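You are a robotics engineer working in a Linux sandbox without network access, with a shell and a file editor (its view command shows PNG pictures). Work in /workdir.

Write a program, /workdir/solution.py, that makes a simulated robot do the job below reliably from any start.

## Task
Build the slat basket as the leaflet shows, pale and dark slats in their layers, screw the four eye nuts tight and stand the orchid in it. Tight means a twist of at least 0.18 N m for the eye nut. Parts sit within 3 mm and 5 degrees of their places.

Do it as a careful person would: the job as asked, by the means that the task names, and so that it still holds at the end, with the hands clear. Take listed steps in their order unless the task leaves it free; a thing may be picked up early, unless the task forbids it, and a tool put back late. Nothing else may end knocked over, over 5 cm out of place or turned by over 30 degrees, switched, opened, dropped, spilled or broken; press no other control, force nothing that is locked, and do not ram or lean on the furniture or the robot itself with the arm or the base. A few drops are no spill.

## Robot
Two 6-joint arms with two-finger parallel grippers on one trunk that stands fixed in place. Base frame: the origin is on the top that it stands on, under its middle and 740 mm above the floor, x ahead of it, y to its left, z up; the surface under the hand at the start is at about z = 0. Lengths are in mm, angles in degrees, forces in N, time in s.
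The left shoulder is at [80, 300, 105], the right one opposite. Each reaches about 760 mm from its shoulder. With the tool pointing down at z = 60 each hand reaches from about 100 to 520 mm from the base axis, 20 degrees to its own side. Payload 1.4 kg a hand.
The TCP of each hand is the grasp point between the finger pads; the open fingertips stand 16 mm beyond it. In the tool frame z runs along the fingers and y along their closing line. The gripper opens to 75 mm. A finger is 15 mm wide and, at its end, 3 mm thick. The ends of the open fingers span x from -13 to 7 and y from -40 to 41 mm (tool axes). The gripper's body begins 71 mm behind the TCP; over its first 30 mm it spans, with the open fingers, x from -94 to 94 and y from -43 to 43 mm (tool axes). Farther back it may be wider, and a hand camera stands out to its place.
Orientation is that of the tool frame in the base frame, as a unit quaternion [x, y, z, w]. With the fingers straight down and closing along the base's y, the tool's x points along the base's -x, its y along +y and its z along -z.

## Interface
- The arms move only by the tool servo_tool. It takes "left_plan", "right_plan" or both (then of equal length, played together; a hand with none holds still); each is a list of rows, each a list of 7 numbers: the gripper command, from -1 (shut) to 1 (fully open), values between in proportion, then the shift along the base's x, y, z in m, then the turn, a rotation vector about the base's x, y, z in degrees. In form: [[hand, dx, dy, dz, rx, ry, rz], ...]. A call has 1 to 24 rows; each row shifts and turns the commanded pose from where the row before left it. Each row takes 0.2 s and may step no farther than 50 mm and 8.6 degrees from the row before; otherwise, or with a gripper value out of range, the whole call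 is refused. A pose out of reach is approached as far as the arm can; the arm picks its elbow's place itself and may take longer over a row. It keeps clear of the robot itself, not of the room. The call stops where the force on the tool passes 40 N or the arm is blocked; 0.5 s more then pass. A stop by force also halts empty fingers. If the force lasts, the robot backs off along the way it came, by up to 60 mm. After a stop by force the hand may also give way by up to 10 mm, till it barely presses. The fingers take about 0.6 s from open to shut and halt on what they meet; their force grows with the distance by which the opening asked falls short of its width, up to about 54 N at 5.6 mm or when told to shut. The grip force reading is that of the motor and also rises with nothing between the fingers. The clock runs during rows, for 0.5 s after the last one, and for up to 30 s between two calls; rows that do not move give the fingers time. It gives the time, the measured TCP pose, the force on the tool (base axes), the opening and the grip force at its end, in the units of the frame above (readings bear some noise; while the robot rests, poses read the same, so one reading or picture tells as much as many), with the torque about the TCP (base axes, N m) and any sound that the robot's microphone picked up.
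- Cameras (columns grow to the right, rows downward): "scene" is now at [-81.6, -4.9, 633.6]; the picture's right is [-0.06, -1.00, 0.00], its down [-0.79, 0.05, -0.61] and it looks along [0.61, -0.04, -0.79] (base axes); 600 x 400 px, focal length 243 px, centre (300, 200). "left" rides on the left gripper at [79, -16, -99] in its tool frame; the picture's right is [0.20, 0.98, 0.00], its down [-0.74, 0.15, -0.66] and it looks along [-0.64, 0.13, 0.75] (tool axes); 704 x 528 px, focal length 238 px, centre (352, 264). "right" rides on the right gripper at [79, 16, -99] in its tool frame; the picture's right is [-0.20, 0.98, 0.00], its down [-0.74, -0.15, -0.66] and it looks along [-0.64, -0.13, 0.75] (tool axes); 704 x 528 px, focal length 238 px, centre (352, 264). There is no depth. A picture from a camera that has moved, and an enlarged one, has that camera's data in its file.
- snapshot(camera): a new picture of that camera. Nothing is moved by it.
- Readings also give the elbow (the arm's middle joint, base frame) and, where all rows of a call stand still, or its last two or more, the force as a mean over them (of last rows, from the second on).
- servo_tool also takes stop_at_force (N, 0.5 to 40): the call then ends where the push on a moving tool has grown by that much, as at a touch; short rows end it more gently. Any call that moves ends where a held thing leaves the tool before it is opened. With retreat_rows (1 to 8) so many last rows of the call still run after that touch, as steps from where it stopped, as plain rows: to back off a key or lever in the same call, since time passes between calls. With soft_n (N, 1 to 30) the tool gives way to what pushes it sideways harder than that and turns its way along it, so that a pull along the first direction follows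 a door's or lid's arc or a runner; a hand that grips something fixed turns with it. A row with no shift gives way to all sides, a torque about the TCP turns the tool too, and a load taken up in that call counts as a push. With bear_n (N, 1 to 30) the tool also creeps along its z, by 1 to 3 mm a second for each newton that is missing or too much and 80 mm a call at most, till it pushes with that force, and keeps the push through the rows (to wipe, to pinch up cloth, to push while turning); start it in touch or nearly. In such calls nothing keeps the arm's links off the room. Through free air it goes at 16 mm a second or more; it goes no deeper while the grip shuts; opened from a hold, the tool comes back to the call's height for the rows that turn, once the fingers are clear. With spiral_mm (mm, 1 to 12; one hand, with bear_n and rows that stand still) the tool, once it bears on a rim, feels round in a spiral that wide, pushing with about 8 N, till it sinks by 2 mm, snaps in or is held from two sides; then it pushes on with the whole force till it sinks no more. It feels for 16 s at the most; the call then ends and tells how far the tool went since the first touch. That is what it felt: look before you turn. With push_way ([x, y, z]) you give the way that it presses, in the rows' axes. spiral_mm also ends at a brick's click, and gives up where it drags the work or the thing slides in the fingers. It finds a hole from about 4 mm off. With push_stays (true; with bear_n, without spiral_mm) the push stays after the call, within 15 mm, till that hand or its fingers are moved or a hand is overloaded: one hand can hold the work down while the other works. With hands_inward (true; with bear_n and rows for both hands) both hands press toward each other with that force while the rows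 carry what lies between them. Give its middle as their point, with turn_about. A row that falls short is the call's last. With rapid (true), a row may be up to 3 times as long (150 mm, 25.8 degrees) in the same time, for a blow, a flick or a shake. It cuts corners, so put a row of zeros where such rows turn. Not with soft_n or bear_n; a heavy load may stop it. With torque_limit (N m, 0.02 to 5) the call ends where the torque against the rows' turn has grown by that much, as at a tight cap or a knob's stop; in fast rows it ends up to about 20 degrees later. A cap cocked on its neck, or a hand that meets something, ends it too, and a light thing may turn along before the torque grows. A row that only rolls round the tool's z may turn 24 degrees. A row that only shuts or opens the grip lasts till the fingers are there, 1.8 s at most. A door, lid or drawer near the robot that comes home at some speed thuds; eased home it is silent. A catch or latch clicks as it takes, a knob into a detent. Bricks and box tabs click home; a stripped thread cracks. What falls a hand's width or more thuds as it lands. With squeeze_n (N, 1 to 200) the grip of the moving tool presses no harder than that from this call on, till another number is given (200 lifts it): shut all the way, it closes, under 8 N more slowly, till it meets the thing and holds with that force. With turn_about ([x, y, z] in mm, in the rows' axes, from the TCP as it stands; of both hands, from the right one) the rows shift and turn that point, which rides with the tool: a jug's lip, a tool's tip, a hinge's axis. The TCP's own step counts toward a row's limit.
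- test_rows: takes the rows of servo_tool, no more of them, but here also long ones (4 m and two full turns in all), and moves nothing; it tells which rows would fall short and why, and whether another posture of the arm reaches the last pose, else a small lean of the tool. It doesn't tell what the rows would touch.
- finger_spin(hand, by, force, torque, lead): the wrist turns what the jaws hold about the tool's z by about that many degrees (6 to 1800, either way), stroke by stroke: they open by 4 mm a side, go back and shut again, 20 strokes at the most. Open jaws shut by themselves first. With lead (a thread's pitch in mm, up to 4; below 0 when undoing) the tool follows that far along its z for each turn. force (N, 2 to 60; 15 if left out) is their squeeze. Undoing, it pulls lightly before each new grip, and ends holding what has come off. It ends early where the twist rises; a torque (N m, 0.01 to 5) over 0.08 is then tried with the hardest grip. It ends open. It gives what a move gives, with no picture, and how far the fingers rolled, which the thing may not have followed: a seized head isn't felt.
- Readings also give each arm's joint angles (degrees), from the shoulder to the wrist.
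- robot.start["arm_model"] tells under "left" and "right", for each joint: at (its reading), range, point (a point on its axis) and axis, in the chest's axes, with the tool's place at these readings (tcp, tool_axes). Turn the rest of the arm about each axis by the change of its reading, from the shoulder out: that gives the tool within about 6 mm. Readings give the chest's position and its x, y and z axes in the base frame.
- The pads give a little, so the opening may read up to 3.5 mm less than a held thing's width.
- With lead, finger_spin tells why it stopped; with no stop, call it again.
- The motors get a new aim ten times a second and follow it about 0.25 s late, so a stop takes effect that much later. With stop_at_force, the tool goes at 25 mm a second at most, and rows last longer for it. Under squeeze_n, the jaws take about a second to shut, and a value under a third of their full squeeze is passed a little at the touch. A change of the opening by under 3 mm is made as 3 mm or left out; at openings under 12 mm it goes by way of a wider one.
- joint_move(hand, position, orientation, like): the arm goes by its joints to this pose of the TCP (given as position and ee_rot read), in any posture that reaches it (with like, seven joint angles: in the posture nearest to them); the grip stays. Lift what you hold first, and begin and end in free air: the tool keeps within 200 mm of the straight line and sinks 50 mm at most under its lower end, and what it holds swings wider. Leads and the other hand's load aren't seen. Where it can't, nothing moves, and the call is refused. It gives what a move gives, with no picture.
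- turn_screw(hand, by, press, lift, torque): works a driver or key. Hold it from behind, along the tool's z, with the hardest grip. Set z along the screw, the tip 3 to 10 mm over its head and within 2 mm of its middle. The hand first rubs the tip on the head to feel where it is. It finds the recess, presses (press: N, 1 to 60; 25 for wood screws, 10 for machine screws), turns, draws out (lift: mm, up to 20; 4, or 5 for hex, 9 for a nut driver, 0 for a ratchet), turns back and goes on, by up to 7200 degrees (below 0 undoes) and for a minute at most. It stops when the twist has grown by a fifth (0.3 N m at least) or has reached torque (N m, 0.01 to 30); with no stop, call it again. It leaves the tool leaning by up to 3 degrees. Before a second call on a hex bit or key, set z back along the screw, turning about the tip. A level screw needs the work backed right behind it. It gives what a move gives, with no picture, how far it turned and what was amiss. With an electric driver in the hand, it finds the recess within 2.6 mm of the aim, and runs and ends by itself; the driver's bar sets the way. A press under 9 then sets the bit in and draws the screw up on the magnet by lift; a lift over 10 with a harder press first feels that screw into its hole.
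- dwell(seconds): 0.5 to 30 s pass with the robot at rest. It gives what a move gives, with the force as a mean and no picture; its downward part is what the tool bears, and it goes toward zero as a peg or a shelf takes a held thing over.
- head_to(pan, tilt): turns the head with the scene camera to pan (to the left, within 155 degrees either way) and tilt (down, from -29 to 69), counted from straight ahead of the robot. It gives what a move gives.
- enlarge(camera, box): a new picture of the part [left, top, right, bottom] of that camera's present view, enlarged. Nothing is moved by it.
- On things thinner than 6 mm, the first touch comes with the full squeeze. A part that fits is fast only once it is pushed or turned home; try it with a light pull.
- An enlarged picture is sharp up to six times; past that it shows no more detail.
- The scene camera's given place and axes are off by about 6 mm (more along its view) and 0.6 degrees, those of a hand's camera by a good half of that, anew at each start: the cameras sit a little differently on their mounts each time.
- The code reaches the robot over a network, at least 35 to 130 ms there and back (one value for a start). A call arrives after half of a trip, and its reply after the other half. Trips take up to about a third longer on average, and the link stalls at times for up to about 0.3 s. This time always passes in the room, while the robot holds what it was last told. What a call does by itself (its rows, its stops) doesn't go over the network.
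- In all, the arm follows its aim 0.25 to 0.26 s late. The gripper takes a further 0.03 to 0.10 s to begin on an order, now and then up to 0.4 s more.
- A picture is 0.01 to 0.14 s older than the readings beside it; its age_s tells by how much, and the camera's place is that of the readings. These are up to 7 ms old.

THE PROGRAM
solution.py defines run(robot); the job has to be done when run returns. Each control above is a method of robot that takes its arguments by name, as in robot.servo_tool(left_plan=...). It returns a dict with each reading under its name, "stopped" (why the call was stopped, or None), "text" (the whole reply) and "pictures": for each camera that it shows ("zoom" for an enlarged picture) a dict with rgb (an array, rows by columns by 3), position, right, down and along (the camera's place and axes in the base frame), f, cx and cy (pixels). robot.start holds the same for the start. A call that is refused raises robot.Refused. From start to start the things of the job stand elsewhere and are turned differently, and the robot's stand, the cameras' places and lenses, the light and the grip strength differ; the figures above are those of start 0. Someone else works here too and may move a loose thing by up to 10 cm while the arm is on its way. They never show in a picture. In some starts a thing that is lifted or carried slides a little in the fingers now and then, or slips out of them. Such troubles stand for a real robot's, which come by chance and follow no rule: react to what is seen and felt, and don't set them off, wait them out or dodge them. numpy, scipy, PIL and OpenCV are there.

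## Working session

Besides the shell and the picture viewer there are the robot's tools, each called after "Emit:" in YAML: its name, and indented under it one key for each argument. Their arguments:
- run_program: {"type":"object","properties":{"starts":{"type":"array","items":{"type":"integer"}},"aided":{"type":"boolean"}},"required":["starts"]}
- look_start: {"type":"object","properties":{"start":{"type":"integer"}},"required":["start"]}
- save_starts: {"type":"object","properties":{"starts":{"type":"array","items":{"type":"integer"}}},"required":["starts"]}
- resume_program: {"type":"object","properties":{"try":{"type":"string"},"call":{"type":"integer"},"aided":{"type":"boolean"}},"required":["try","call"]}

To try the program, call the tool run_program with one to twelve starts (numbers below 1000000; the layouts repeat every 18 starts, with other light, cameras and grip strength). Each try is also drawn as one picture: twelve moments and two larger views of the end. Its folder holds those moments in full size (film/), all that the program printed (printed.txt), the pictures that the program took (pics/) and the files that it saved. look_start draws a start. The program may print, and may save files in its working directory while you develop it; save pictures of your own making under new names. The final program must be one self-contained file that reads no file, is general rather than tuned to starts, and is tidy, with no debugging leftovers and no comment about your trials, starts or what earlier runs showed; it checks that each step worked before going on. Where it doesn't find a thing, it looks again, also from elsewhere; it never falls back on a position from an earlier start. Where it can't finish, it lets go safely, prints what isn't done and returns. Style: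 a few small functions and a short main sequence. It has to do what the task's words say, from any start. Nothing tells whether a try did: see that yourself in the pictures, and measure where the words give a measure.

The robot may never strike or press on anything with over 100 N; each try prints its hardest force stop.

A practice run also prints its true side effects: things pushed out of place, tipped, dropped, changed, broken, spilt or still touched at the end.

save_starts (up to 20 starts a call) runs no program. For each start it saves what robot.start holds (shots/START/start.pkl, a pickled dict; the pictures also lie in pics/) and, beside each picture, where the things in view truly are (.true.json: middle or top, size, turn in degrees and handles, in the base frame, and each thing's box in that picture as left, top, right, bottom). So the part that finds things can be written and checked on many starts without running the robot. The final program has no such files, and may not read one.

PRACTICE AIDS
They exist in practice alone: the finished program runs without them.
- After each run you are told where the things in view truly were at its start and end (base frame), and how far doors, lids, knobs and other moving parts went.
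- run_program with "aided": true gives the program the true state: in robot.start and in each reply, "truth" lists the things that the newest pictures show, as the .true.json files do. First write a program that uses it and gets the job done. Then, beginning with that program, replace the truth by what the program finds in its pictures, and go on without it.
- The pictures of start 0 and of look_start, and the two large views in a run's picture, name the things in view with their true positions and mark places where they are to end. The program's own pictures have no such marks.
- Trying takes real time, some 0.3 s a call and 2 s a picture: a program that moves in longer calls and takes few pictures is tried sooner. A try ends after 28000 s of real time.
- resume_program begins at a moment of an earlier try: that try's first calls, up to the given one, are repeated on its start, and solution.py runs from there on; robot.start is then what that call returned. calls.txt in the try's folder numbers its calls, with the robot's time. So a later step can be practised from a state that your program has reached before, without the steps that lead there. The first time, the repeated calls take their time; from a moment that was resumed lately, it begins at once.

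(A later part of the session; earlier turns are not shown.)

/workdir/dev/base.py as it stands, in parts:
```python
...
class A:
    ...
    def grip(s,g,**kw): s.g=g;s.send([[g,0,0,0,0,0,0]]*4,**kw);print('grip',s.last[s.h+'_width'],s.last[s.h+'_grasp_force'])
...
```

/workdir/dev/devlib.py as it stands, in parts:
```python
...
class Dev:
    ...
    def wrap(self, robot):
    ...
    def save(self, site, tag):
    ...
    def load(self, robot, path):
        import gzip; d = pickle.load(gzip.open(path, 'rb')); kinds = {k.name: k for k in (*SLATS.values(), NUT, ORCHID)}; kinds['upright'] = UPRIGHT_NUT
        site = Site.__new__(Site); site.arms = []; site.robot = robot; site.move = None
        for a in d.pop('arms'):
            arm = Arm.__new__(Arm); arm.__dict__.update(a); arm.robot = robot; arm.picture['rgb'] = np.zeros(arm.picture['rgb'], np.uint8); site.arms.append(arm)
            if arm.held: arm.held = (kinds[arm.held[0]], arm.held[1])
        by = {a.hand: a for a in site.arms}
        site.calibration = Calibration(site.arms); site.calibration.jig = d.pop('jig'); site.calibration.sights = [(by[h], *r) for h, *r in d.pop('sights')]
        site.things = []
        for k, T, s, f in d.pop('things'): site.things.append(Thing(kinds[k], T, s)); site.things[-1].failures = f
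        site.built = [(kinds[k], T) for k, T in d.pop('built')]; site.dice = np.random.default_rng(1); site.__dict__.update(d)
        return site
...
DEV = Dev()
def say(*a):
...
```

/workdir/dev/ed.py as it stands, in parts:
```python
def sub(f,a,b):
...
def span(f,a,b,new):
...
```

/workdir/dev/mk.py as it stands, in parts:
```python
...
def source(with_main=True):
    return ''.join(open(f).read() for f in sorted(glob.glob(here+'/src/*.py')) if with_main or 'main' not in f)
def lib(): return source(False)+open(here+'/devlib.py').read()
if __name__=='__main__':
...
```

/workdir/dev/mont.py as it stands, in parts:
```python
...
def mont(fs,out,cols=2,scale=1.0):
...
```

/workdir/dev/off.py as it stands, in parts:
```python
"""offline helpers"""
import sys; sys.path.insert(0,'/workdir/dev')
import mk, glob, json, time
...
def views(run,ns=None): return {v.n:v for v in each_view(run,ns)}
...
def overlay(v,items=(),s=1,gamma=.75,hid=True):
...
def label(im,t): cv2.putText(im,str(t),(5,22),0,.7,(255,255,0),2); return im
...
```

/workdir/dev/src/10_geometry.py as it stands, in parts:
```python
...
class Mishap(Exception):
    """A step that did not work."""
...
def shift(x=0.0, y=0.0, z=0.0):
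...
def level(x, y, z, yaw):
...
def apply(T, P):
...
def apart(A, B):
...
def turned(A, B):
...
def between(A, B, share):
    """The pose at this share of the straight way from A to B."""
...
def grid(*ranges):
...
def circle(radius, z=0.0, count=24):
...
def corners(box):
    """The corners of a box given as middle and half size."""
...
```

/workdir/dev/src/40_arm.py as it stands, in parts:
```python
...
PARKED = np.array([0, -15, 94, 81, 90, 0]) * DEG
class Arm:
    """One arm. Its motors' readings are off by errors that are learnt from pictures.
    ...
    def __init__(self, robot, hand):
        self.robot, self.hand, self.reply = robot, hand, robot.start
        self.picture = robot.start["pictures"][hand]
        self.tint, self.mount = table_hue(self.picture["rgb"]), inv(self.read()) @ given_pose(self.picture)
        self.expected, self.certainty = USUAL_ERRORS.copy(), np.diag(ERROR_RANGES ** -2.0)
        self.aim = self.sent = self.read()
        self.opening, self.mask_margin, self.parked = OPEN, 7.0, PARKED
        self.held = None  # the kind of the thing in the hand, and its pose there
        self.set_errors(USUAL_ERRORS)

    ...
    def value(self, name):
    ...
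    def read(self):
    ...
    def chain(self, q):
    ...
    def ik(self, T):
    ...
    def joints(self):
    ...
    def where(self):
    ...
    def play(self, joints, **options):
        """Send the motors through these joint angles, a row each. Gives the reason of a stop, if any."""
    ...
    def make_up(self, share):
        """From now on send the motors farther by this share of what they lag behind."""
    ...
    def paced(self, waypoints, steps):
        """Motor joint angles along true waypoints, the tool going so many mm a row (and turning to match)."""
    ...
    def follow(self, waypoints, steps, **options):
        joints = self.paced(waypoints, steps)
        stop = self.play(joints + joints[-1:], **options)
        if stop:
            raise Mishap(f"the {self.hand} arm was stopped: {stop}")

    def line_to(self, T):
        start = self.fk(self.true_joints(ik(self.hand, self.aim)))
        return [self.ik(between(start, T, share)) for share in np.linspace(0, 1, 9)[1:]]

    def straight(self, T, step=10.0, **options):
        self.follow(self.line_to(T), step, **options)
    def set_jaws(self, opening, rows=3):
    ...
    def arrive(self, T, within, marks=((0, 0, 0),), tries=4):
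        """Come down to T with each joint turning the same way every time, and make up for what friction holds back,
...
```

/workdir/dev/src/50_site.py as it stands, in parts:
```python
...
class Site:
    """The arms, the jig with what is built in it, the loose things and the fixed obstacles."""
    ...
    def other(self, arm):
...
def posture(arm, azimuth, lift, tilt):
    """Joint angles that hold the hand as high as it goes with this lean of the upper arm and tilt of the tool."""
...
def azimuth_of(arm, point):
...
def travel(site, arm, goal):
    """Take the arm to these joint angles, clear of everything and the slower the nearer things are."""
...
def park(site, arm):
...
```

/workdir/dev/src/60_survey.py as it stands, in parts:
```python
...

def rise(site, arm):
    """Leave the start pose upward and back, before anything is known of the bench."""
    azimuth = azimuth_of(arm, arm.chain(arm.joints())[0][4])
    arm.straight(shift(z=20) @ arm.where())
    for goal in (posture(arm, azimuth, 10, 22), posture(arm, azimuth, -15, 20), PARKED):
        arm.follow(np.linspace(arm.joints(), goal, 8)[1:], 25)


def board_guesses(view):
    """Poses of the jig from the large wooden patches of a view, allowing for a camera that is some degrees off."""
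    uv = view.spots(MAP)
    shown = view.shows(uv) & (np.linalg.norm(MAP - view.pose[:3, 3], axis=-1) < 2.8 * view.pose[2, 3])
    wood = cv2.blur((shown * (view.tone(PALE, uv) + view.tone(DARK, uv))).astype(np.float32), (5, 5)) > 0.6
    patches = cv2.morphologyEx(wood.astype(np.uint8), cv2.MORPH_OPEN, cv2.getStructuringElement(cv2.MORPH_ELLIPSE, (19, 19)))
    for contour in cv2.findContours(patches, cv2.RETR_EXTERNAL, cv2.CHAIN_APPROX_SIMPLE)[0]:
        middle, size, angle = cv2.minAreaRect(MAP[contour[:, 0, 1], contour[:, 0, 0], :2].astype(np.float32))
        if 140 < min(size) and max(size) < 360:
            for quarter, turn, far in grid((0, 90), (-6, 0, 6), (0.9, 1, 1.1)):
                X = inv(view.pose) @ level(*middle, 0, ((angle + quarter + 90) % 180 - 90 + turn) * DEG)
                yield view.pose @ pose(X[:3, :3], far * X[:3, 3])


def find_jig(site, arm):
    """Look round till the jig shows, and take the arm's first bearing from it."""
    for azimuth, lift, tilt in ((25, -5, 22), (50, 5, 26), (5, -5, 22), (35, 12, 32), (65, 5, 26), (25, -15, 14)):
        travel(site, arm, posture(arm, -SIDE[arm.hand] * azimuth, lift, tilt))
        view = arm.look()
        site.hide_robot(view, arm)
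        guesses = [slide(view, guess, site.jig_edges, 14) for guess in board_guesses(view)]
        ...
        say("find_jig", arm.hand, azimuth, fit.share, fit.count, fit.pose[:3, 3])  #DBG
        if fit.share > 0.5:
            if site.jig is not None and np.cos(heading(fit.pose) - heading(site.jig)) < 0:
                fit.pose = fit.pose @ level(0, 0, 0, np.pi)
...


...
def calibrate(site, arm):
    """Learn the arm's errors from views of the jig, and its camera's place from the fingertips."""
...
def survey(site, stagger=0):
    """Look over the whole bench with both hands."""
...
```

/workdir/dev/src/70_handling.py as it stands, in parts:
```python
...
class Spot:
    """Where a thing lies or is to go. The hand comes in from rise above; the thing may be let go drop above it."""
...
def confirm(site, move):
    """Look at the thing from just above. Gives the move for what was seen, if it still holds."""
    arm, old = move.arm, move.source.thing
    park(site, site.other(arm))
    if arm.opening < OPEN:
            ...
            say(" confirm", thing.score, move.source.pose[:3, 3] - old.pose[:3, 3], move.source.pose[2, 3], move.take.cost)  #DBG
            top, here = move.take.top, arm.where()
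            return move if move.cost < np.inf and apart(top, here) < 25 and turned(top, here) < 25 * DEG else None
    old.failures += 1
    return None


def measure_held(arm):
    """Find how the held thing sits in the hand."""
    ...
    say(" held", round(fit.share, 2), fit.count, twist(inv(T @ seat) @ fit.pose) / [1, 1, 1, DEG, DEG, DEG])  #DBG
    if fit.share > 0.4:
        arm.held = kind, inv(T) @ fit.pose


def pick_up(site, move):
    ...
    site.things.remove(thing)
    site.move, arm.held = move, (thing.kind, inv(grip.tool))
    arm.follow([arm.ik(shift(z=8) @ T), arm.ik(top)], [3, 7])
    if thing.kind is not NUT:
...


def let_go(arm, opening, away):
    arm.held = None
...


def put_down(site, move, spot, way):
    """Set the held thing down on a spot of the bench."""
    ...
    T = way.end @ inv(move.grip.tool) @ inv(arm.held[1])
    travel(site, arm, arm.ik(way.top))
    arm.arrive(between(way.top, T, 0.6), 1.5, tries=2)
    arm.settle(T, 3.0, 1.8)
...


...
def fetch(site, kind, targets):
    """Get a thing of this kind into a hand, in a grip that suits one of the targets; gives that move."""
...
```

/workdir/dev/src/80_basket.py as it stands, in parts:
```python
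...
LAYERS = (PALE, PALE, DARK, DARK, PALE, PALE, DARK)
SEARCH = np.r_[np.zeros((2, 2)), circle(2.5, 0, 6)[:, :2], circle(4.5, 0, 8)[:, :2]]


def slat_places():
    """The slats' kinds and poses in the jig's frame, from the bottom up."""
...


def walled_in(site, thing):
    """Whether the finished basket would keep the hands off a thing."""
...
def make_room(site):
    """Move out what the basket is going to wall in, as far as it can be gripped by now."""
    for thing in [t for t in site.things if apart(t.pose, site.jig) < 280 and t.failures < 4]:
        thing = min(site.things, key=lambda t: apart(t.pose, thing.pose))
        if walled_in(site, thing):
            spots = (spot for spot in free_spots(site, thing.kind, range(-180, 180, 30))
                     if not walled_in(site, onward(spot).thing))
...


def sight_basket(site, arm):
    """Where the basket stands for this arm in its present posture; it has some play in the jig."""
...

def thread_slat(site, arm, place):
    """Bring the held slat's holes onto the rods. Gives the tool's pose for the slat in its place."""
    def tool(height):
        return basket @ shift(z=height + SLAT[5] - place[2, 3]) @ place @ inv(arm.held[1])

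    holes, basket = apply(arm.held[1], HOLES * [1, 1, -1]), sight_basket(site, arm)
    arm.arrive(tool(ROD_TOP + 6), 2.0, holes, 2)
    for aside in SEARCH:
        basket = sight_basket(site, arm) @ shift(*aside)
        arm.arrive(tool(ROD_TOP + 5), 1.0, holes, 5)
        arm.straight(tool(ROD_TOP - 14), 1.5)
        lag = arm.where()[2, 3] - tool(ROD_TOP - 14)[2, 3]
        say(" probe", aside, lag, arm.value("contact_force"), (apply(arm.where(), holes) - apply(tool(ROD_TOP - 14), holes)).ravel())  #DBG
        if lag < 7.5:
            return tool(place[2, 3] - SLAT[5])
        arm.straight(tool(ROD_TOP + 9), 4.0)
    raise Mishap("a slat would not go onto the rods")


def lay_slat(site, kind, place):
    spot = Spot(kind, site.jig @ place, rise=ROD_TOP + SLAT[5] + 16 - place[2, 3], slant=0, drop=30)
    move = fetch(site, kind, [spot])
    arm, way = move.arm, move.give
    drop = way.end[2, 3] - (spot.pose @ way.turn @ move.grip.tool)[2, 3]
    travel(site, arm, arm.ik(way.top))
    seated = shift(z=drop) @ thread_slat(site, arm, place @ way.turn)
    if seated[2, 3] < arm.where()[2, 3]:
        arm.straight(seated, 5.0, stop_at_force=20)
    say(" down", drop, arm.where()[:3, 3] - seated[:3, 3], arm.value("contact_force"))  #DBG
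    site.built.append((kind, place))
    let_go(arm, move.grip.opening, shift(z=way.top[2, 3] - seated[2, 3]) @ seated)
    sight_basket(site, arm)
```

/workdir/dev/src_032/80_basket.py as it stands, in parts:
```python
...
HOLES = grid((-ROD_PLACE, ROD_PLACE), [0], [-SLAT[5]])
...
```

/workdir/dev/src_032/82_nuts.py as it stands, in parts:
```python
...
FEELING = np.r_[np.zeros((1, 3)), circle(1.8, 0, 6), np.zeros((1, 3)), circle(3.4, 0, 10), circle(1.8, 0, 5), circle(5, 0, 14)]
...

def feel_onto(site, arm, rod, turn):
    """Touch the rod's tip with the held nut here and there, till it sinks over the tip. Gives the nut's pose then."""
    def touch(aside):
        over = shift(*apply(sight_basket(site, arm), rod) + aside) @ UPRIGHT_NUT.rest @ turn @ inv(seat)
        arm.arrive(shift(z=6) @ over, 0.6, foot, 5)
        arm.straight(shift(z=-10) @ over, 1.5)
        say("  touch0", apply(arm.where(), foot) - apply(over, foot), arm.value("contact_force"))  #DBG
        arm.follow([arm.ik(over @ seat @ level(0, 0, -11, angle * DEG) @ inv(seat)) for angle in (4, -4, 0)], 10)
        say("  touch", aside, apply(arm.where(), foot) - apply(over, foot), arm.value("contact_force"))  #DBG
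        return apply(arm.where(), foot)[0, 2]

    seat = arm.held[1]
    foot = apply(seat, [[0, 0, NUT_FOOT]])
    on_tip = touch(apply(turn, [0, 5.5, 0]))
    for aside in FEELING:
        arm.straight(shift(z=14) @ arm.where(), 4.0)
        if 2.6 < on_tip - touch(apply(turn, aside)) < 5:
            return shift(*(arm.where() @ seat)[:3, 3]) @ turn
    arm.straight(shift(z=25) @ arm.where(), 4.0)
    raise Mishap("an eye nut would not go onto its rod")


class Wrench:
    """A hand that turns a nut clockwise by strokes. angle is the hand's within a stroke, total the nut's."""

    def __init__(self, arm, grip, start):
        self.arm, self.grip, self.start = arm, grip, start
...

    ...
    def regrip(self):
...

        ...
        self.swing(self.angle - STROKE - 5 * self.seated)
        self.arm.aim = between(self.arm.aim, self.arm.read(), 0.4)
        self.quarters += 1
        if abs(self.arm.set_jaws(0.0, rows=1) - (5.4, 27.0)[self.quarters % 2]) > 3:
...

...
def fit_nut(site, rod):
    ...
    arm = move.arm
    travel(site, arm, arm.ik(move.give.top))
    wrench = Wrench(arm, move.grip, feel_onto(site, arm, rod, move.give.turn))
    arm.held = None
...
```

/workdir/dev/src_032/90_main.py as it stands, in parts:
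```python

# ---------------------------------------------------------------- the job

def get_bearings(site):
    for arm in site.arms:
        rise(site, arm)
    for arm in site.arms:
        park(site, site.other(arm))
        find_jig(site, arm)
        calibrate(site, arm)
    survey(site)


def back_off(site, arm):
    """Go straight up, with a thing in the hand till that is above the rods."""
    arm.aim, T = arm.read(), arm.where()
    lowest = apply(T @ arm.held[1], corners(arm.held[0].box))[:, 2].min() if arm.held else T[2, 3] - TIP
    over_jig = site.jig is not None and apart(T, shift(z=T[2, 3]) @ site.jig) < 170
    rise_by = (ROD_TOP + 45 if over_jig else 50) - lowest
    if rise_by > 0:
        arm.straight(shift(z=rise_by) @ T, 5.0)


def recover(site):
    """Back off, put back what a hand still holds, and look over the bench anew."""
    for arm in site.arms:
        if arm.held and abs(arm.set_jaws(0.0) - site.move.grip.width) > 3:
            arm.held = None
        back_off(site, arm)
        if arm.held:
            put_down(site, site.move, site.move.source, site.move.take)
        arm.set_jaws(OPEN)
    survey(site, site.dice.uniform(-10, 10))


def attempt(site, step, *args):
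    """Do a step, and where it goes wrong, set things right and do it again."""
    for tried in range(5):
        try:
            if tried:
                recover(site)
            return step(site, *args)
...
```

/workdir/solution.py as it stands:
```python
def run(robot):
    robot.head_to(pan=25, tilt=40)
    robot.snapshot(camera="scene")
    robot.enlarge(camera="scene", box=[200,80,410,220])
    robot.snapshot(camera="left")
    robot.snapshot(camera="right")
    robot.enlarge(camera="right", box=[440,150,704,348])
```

```bash
cd /workdir/dev; cat > /tmp/e.py <<'E'
import sys; sys.path.insert(0,'/workdir/dev')
from ed import *
f='src/40_arm.py'
sub(f,'''        self.held = None  # the kind of the thing in the hand, and its pose there
''','''        self.held, self.held_width = None, 0.0  # the kind of the thing in the hand with its pose there, and its width
''')
sub(f,'''            raise Mishap(f"the {self.hand} arm was stopped: {stop}")
''','''            raise Mishap(f"the {self.hand} arm was stopped: {stop}")
        if self.has_lost_load():
            raise Mishap(f"the {self.held[0].name} slipped out of the hand")

    def has_lost_load(self):
        return self.held and self.value("width") < min(self.held_width - 3, 0.6 * self.held_width)
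''')
f='src/70_handling.py'
sub(f,'''    arm, old = move.arm, move.source.thing
    park(''','''    arm, old, site.move = move.arm, move.source.thing, move
    park(''')
sub(f,'''            top, here = move.take.top, arm.where()
            return move if move.cost < np.inf and apart(top, here) < 25 and turned(top, here) < 25 * DEG else None
    old.failures += 1
''','''            top, here = move.take.top, arm.where()
            if move.cost < np.inf and apart(top, here) < 25 and turned(top, here) < 25 * DEG:
                return move
            thing.pose, old = move.source.pose, thing
            break
    old.failures += 0.5
''')
sub(f,'''    if fit.share > 0.4:
        arm.held''','''    if fit.share > 0.5:
        arm.held''')
sub(f,'''    site.move, arm.held = move, (thing.kind, inv(grip.tool))
''','''    site.move, arm.held, arm.held_width = move, (thing.kind, inv(grip.tool)), width
''')
sub(f,'''def let_go(arm, opening, away):''','''def carry(site, move):
    """Take the held thing to the top of its way in, and see whether it has slid in the fingers."""
    travel(site, move.arm, move.arm.ik(move.give.top))
    measure_held(move.arm)


def let_go(arm, opening, away):''')
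f='src/80_basket.py'
span(f,'''SEARCH = ''','''def slat_places''','''SEARCH = np.r_[np.zeros((2, 2)), grid((2.2, -2.2), [0]), grid([0], (2, -2)), grid((2.2, -2.2), (2, -2)), circle(4.5, 0, 8)[:, :2]]


''')
sub(f,'''if apart(t.pose, site.jig) < 280 and t.failures < 4]:
        thing = min(site.things, key=lambda t: apart(t.pose, thing.pose))
        if walled_in(site, thing):
''','''if apart(t.pose, site.jig) < 280 and t.failures < 4 and not t.stays_free]:
        thing = min(site.things, key=lambda t: apart(t.pose, thing.pose))
        thing.stays_free = not walled_in(site, thing)
        if not thing.stays_free:
''')
span(f,'''def thread_slat(site, arm, place):''',None,'''def thread_slat(site, arm, place):
    """Bring the held slat's holes onto the rods. Gives the tool's pose for the slat in its place."""
    def tool(height):
        return sighted @ shift(z=height + SLAT[5] - place[2, 3]) @ inv(seat)

    seat, sighted = arm.held[1], sight_basket(site, arm) @ place
    arm.arrive(tool(ROD_TOP + 6), 2.0, apply(seat, HOLES), 2)
    for aside in SEARCH:
        seat, sighted = arm.held[1], sight_basket(site, arm) @ place @ shift(*aside)
        arm.arrive(tool(ROD_TOP + 5), 1.0, apply(seat, HOLES), 5)
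        arm.straight(tool(ROD_TOP - 14), 1.5)
        lag = arm.where()[2, 3] - tool(ROD_TOP - 14)[2, 3]
        say(" probe", aside, lag, arm.value("contact_force"), (apply(arm.where() @ seat, HOLES) - apply(tool(ROD_TOP - 14) @ seat, HOLES)).ravel())  #DBG
        measure_held(arm)
        if lag < 7.5 and turned(seat, arm.held[1]) < 4 * DEG:
            return tool(place[2, 3] - SLAT[5])
        arm.straight(tool(ROD_TOP + 9), 4.0)
        measure_held(arm)
    raise Mishap("a slat would not go onto the rods")


def lay_slat(site, kind, place):
    make_room(site)
    spot = Spot(kind, site.jig @ place, rise=ROD_TOP + SLAT[5] + 16 - place[2, 3], slant=0, drop=30)
    move = fetch(site, kind, [spot])
    arm, way = move.arm, move.give
    drop = way.end[2, 3] - (spot.pose @ way.turn @ move.grip.tool)[2, 3]
    carry(site, move)
    seated = shift(z=drop) @ thread_slat(site, arm, place @ way.turn)
    if seated[2, 3] < arm.where()[2, 3]:
        arm.straight(seated, 5.0, stop_at_force=20)
    say(" down", drop, arm.where()[:3, 3] - seated[:3, 3], arm.value("contact_force"))  #DBG
    if arm.where()[2, 3] > seated[2, 3] + 9:
        raise Mishap("a slat stuck on its way down the rods")
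    site.built.append((kind, place))
    let_go(arm, move.grip.opening, shift(z=way.top[2, 3] - seated[2, 3]) @ seated)
''')
f='src/82_nuts.py'
span(f,'''def feel_onto(site, arm, rod, turn):''','''class Wrench:''','''def feel_onto(site, arm, rod, turn):
    """Touch the rod's tip with the held nut here and there, till it sinks over the tip. Gives the nut's pose then.

    The first touch is wide of the hole. Where the nut slides out between the fingers, later ones end higher."""
    def touch(aside):
        over = shift(*apply(sight_basket(site, arm), rod) + aside) @ UPRIGHT_NUT.rest @ turn @ inv(seat)
        arm.arrive(shift(z=6) @ over, 0.6, foot, 5)
        arm.straight(shift(z=-10) @ over, 1.5)
        arm.follow([arm.ik(over @ seat @ level(0, 0, -11, angle * DEG) @ inv(seat)) for angle in (4, -4, 0)], 10)
        say("  touch", aside, apply(arm.where(), foot) - apply(over, foot), arm.value("contact_force"))  #DBG
        return apply(arm.where(), foot)[0, 2]

    seat = arm.held[1]
    foot = apply(seat, [[0, 0, NUT_FOOT]])
    on_tip = touch(apply(turn, [0, 5.5, 0]))
    for aside in FEELING:
        arm.straight(shift(z=14) @ arm.where(), 4.0)
        height = touch(apply(turn, aside))
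        if 2.6 < on_tip - height < 5.2:
            measure_held(arm)
            return shift(*(arm.where() @ arm.held[1])[:3, 3]) @ turn
        on_tip = max(on_tip, height)
    raise Mishap("an eye nut would not go onto its rod")


''')
sub(f,'''    travel(site, arm, arm.ik(move.give.top))
    wrench''','''    carry(site, move)
    wrench''')
sub(f,'''        self.arm.aim = between(self.arm.aim, self.arm.read(), 0.4)
''','''        self.arm.make_up(0.4)
''')
f='src/85_orchid.py'
sub(f,'''    travel(site, arm, arm.ik(way.top))
''','''    carry(site, move)
''')
open('/workdir/dev/src/90_main.py','w').write('''

# ---------------------------------------------------------------- the job

def get_bearings(site):
    for arm in site.arms:
        park(site, site.other(arm))
        find_jig(site, arm)
        calibrate(site, arm)
    survey(site)


def back_off(site, arm):
    """Go straight up, with a thing in the hand till that is above the rods."""
    T = arm.where()
    lowest = apply(T @ arm.held[1], corners(arm.held[0].box))[:, 2].min() if arm.held else T[2, 3] - TIP
    over_jig = site.jig is not None and apart(T, shift(z=T[2, 3]) @ site.jig) < 170
    rise_by = (ROD_TOP + 45 if over_jig else 50) - lowest
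    if rise_by > 0:
        arm.play(arm.paced(arm.line_to(shift(z=rise_by) @ T), 5.0))


def free_hands(site):
    """Back off, and put back what a hand still holds."""
    for arm in sorted(site.arms, key=lambda arm: not arm.held):
        if arm.has_lost_load():
            arm.held = None
        if not arm.held and arm.opening == 0:
            arm.set_jaws(min(arm.value("width") + 14, OPEN))
        back_off(site, arm)
        if arm.held:
            put_down(site, site.move, site.move.source, site.move.take)


def recover(site, tried):
    """Free the hands, note the thing that gave trouble, and look over the bench where something is missing."""
    free_hands(site)
    for thing in site.things:
        thing.failures += bool(site.move) and apart(thing.pose, site.move.source.pose) < 25
    if site.bench.any() and (tried > 1 or len(site.things) < sum(map(site.unused, STOCK))):
        survey(site, site.dice.uniform(-10, 10))


def attempt(site, step, *args):
    """Do a step, and where it goes wrong, set things right and do it again."""
    done = len(site.built)
    for tried in range(6):
        try:
            if tried:
                recover(site, tried)
            return step(site, *args) if len(site.built) == done else None
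        except (Mishap, site.robot.Refused) as mishap:
            trouble = mishap
            print(f"Trouble: {trouble}")
            say("TROUBLE", trouble, traceback.format_exc()); DEV.save(site, "trouble")  #DBG
    raise Mishap(trouble)


def job():
    return [("raise the hands", raise_hands),
            ("look over the bench", get_bearings),
            *((f"lay slat {k + 1}", lay_slat, *slat) for k, slat in enumerate(slat_places())),
            *((f"screw on eye nut {k + 1}", fit_nut, rod) for k, rod in enumerate(RODS)),
            ("stand the orchid in the basket", stand_orchid)]


def stand_clear(site):
    free_hands(site)
    for arm in site.arms:
        park(site, arm)


def work(site, steps):
    try:
        while steps:
            attempt(site, *steps[0][1:])
            say("DONE", steps[0][0]); DEV.save(site, str(20 - len(steps)))  #DBG
            steps.pop(0)
    except Mishap as mishap:
        print(f"Gave up, as {mishap}. Not done: " + "; ".join(step[0] for step in steps))
    try:
        stand_clear(site)
    except (Mishap, site.robot.Refused) as mishap:
        print(f"The arms are not parked, as {mishap}")


def run(robot):
    robot = DEV.wrap(robot)  #DBG
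    work(Site(robot), job())
''')
f='src/60_survey.py'
span(f,'''def rise(site, arm):''','''def board_guesses''','''def raise_hands(site):
    """Leave the start pose upward and back, before anything is known of the bench."""
    for arm in site.arms:
        azimuth = azimuth_of(arm, arm.chain(arm.joints())[0][4])
        arm.straight(shift(z=20) @ arm.where())
        for goal in (posture(arm, azimuth, 10, 22), posture(arm, azimuth, -15, 20), PARKED):
            arm.follow(np.linspace(arm.joints(), goal, 8)[1:], 25)


''')
sub('devlib.py',"arm = Arm.__new__(Arm); arm.__dict__.update(a);","arm = Arm.__new__(Arm); arm.__dict__.update(dict(sent=a['aim'], parked=PARKED, held_width=0.0), **a);")
E
python3 /tmp/e.py; python3 mk.py; cat > /tmp/a.py <<'E'
import sys; sys.path.insert(0,'/workdir/dev')
from off import *
V=views('031_start0');print(list(V))
ims=[label(overlay(v),n) for n,v in V.items()][:4]
mont(ims,'/tmp/m.jpg',2)
E
python3 /tmp/a.py
```

```text
2037 lines
[919, 928, 931, 933]
```

View /tmp/m.jpg

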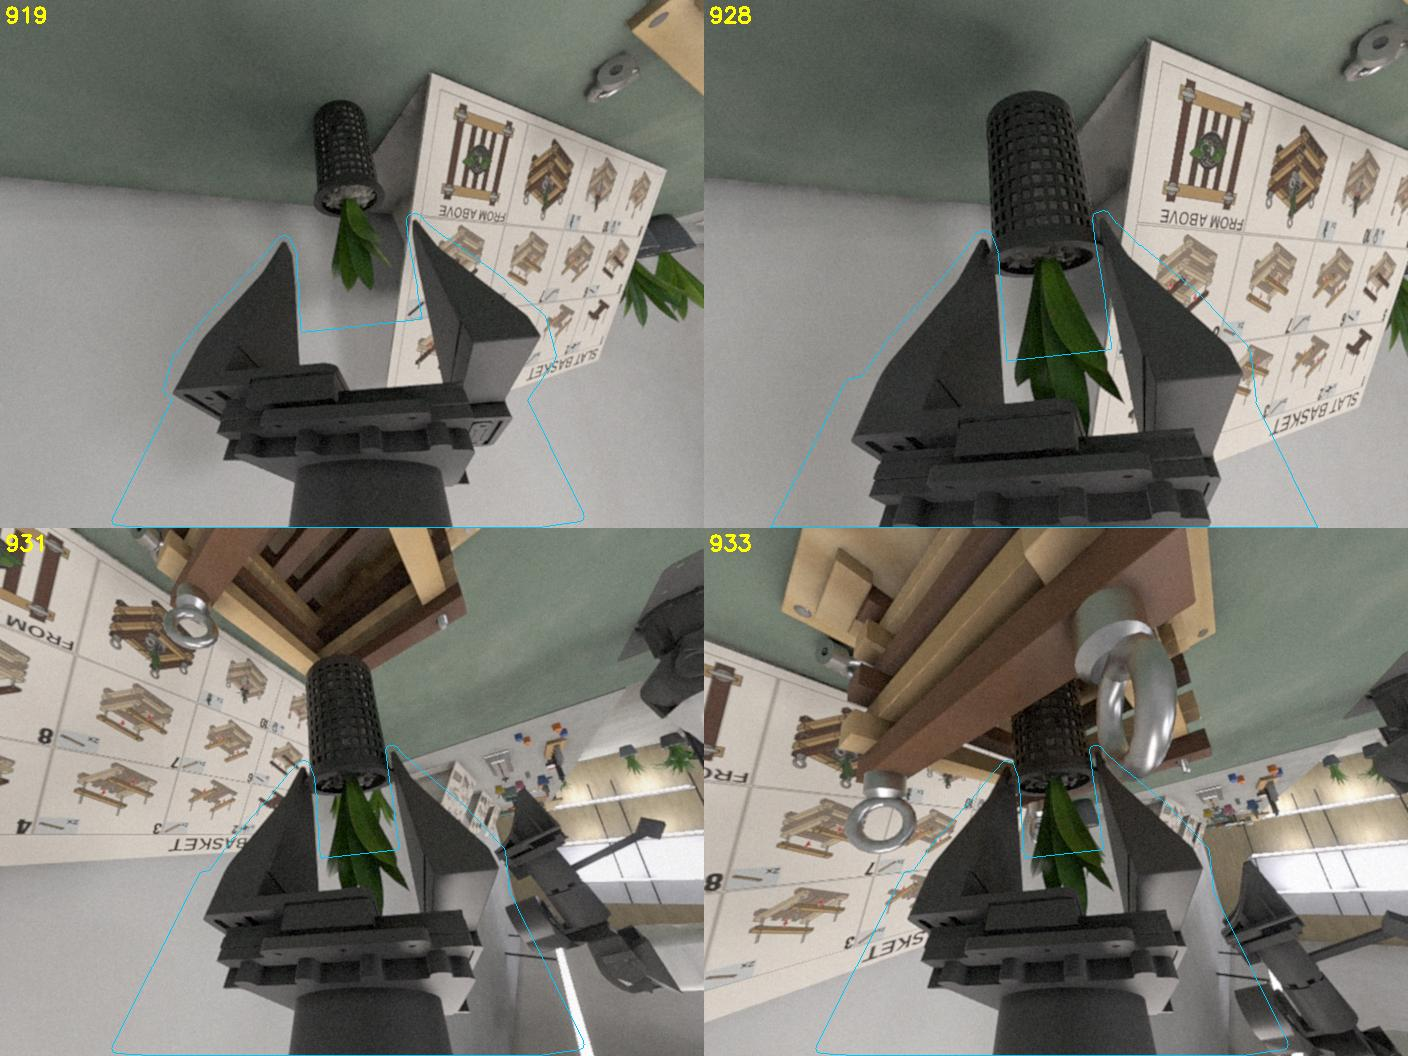

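```bash
cd /workdir/dev; cat > /tmp/main.py <<'E'

def run(robot):
    robot = DEV.wrap(robot)
    site = Site(robot); steps = job()
    work(site, steps[:2] + steps[-1:])
    import resource; say("RSS", resource.getrusage(resource.RUSAGE_SELF).ru_maxrss // 1024)
E
python3 mk.py /tmp/main.py
```

```text
2043 lines
```

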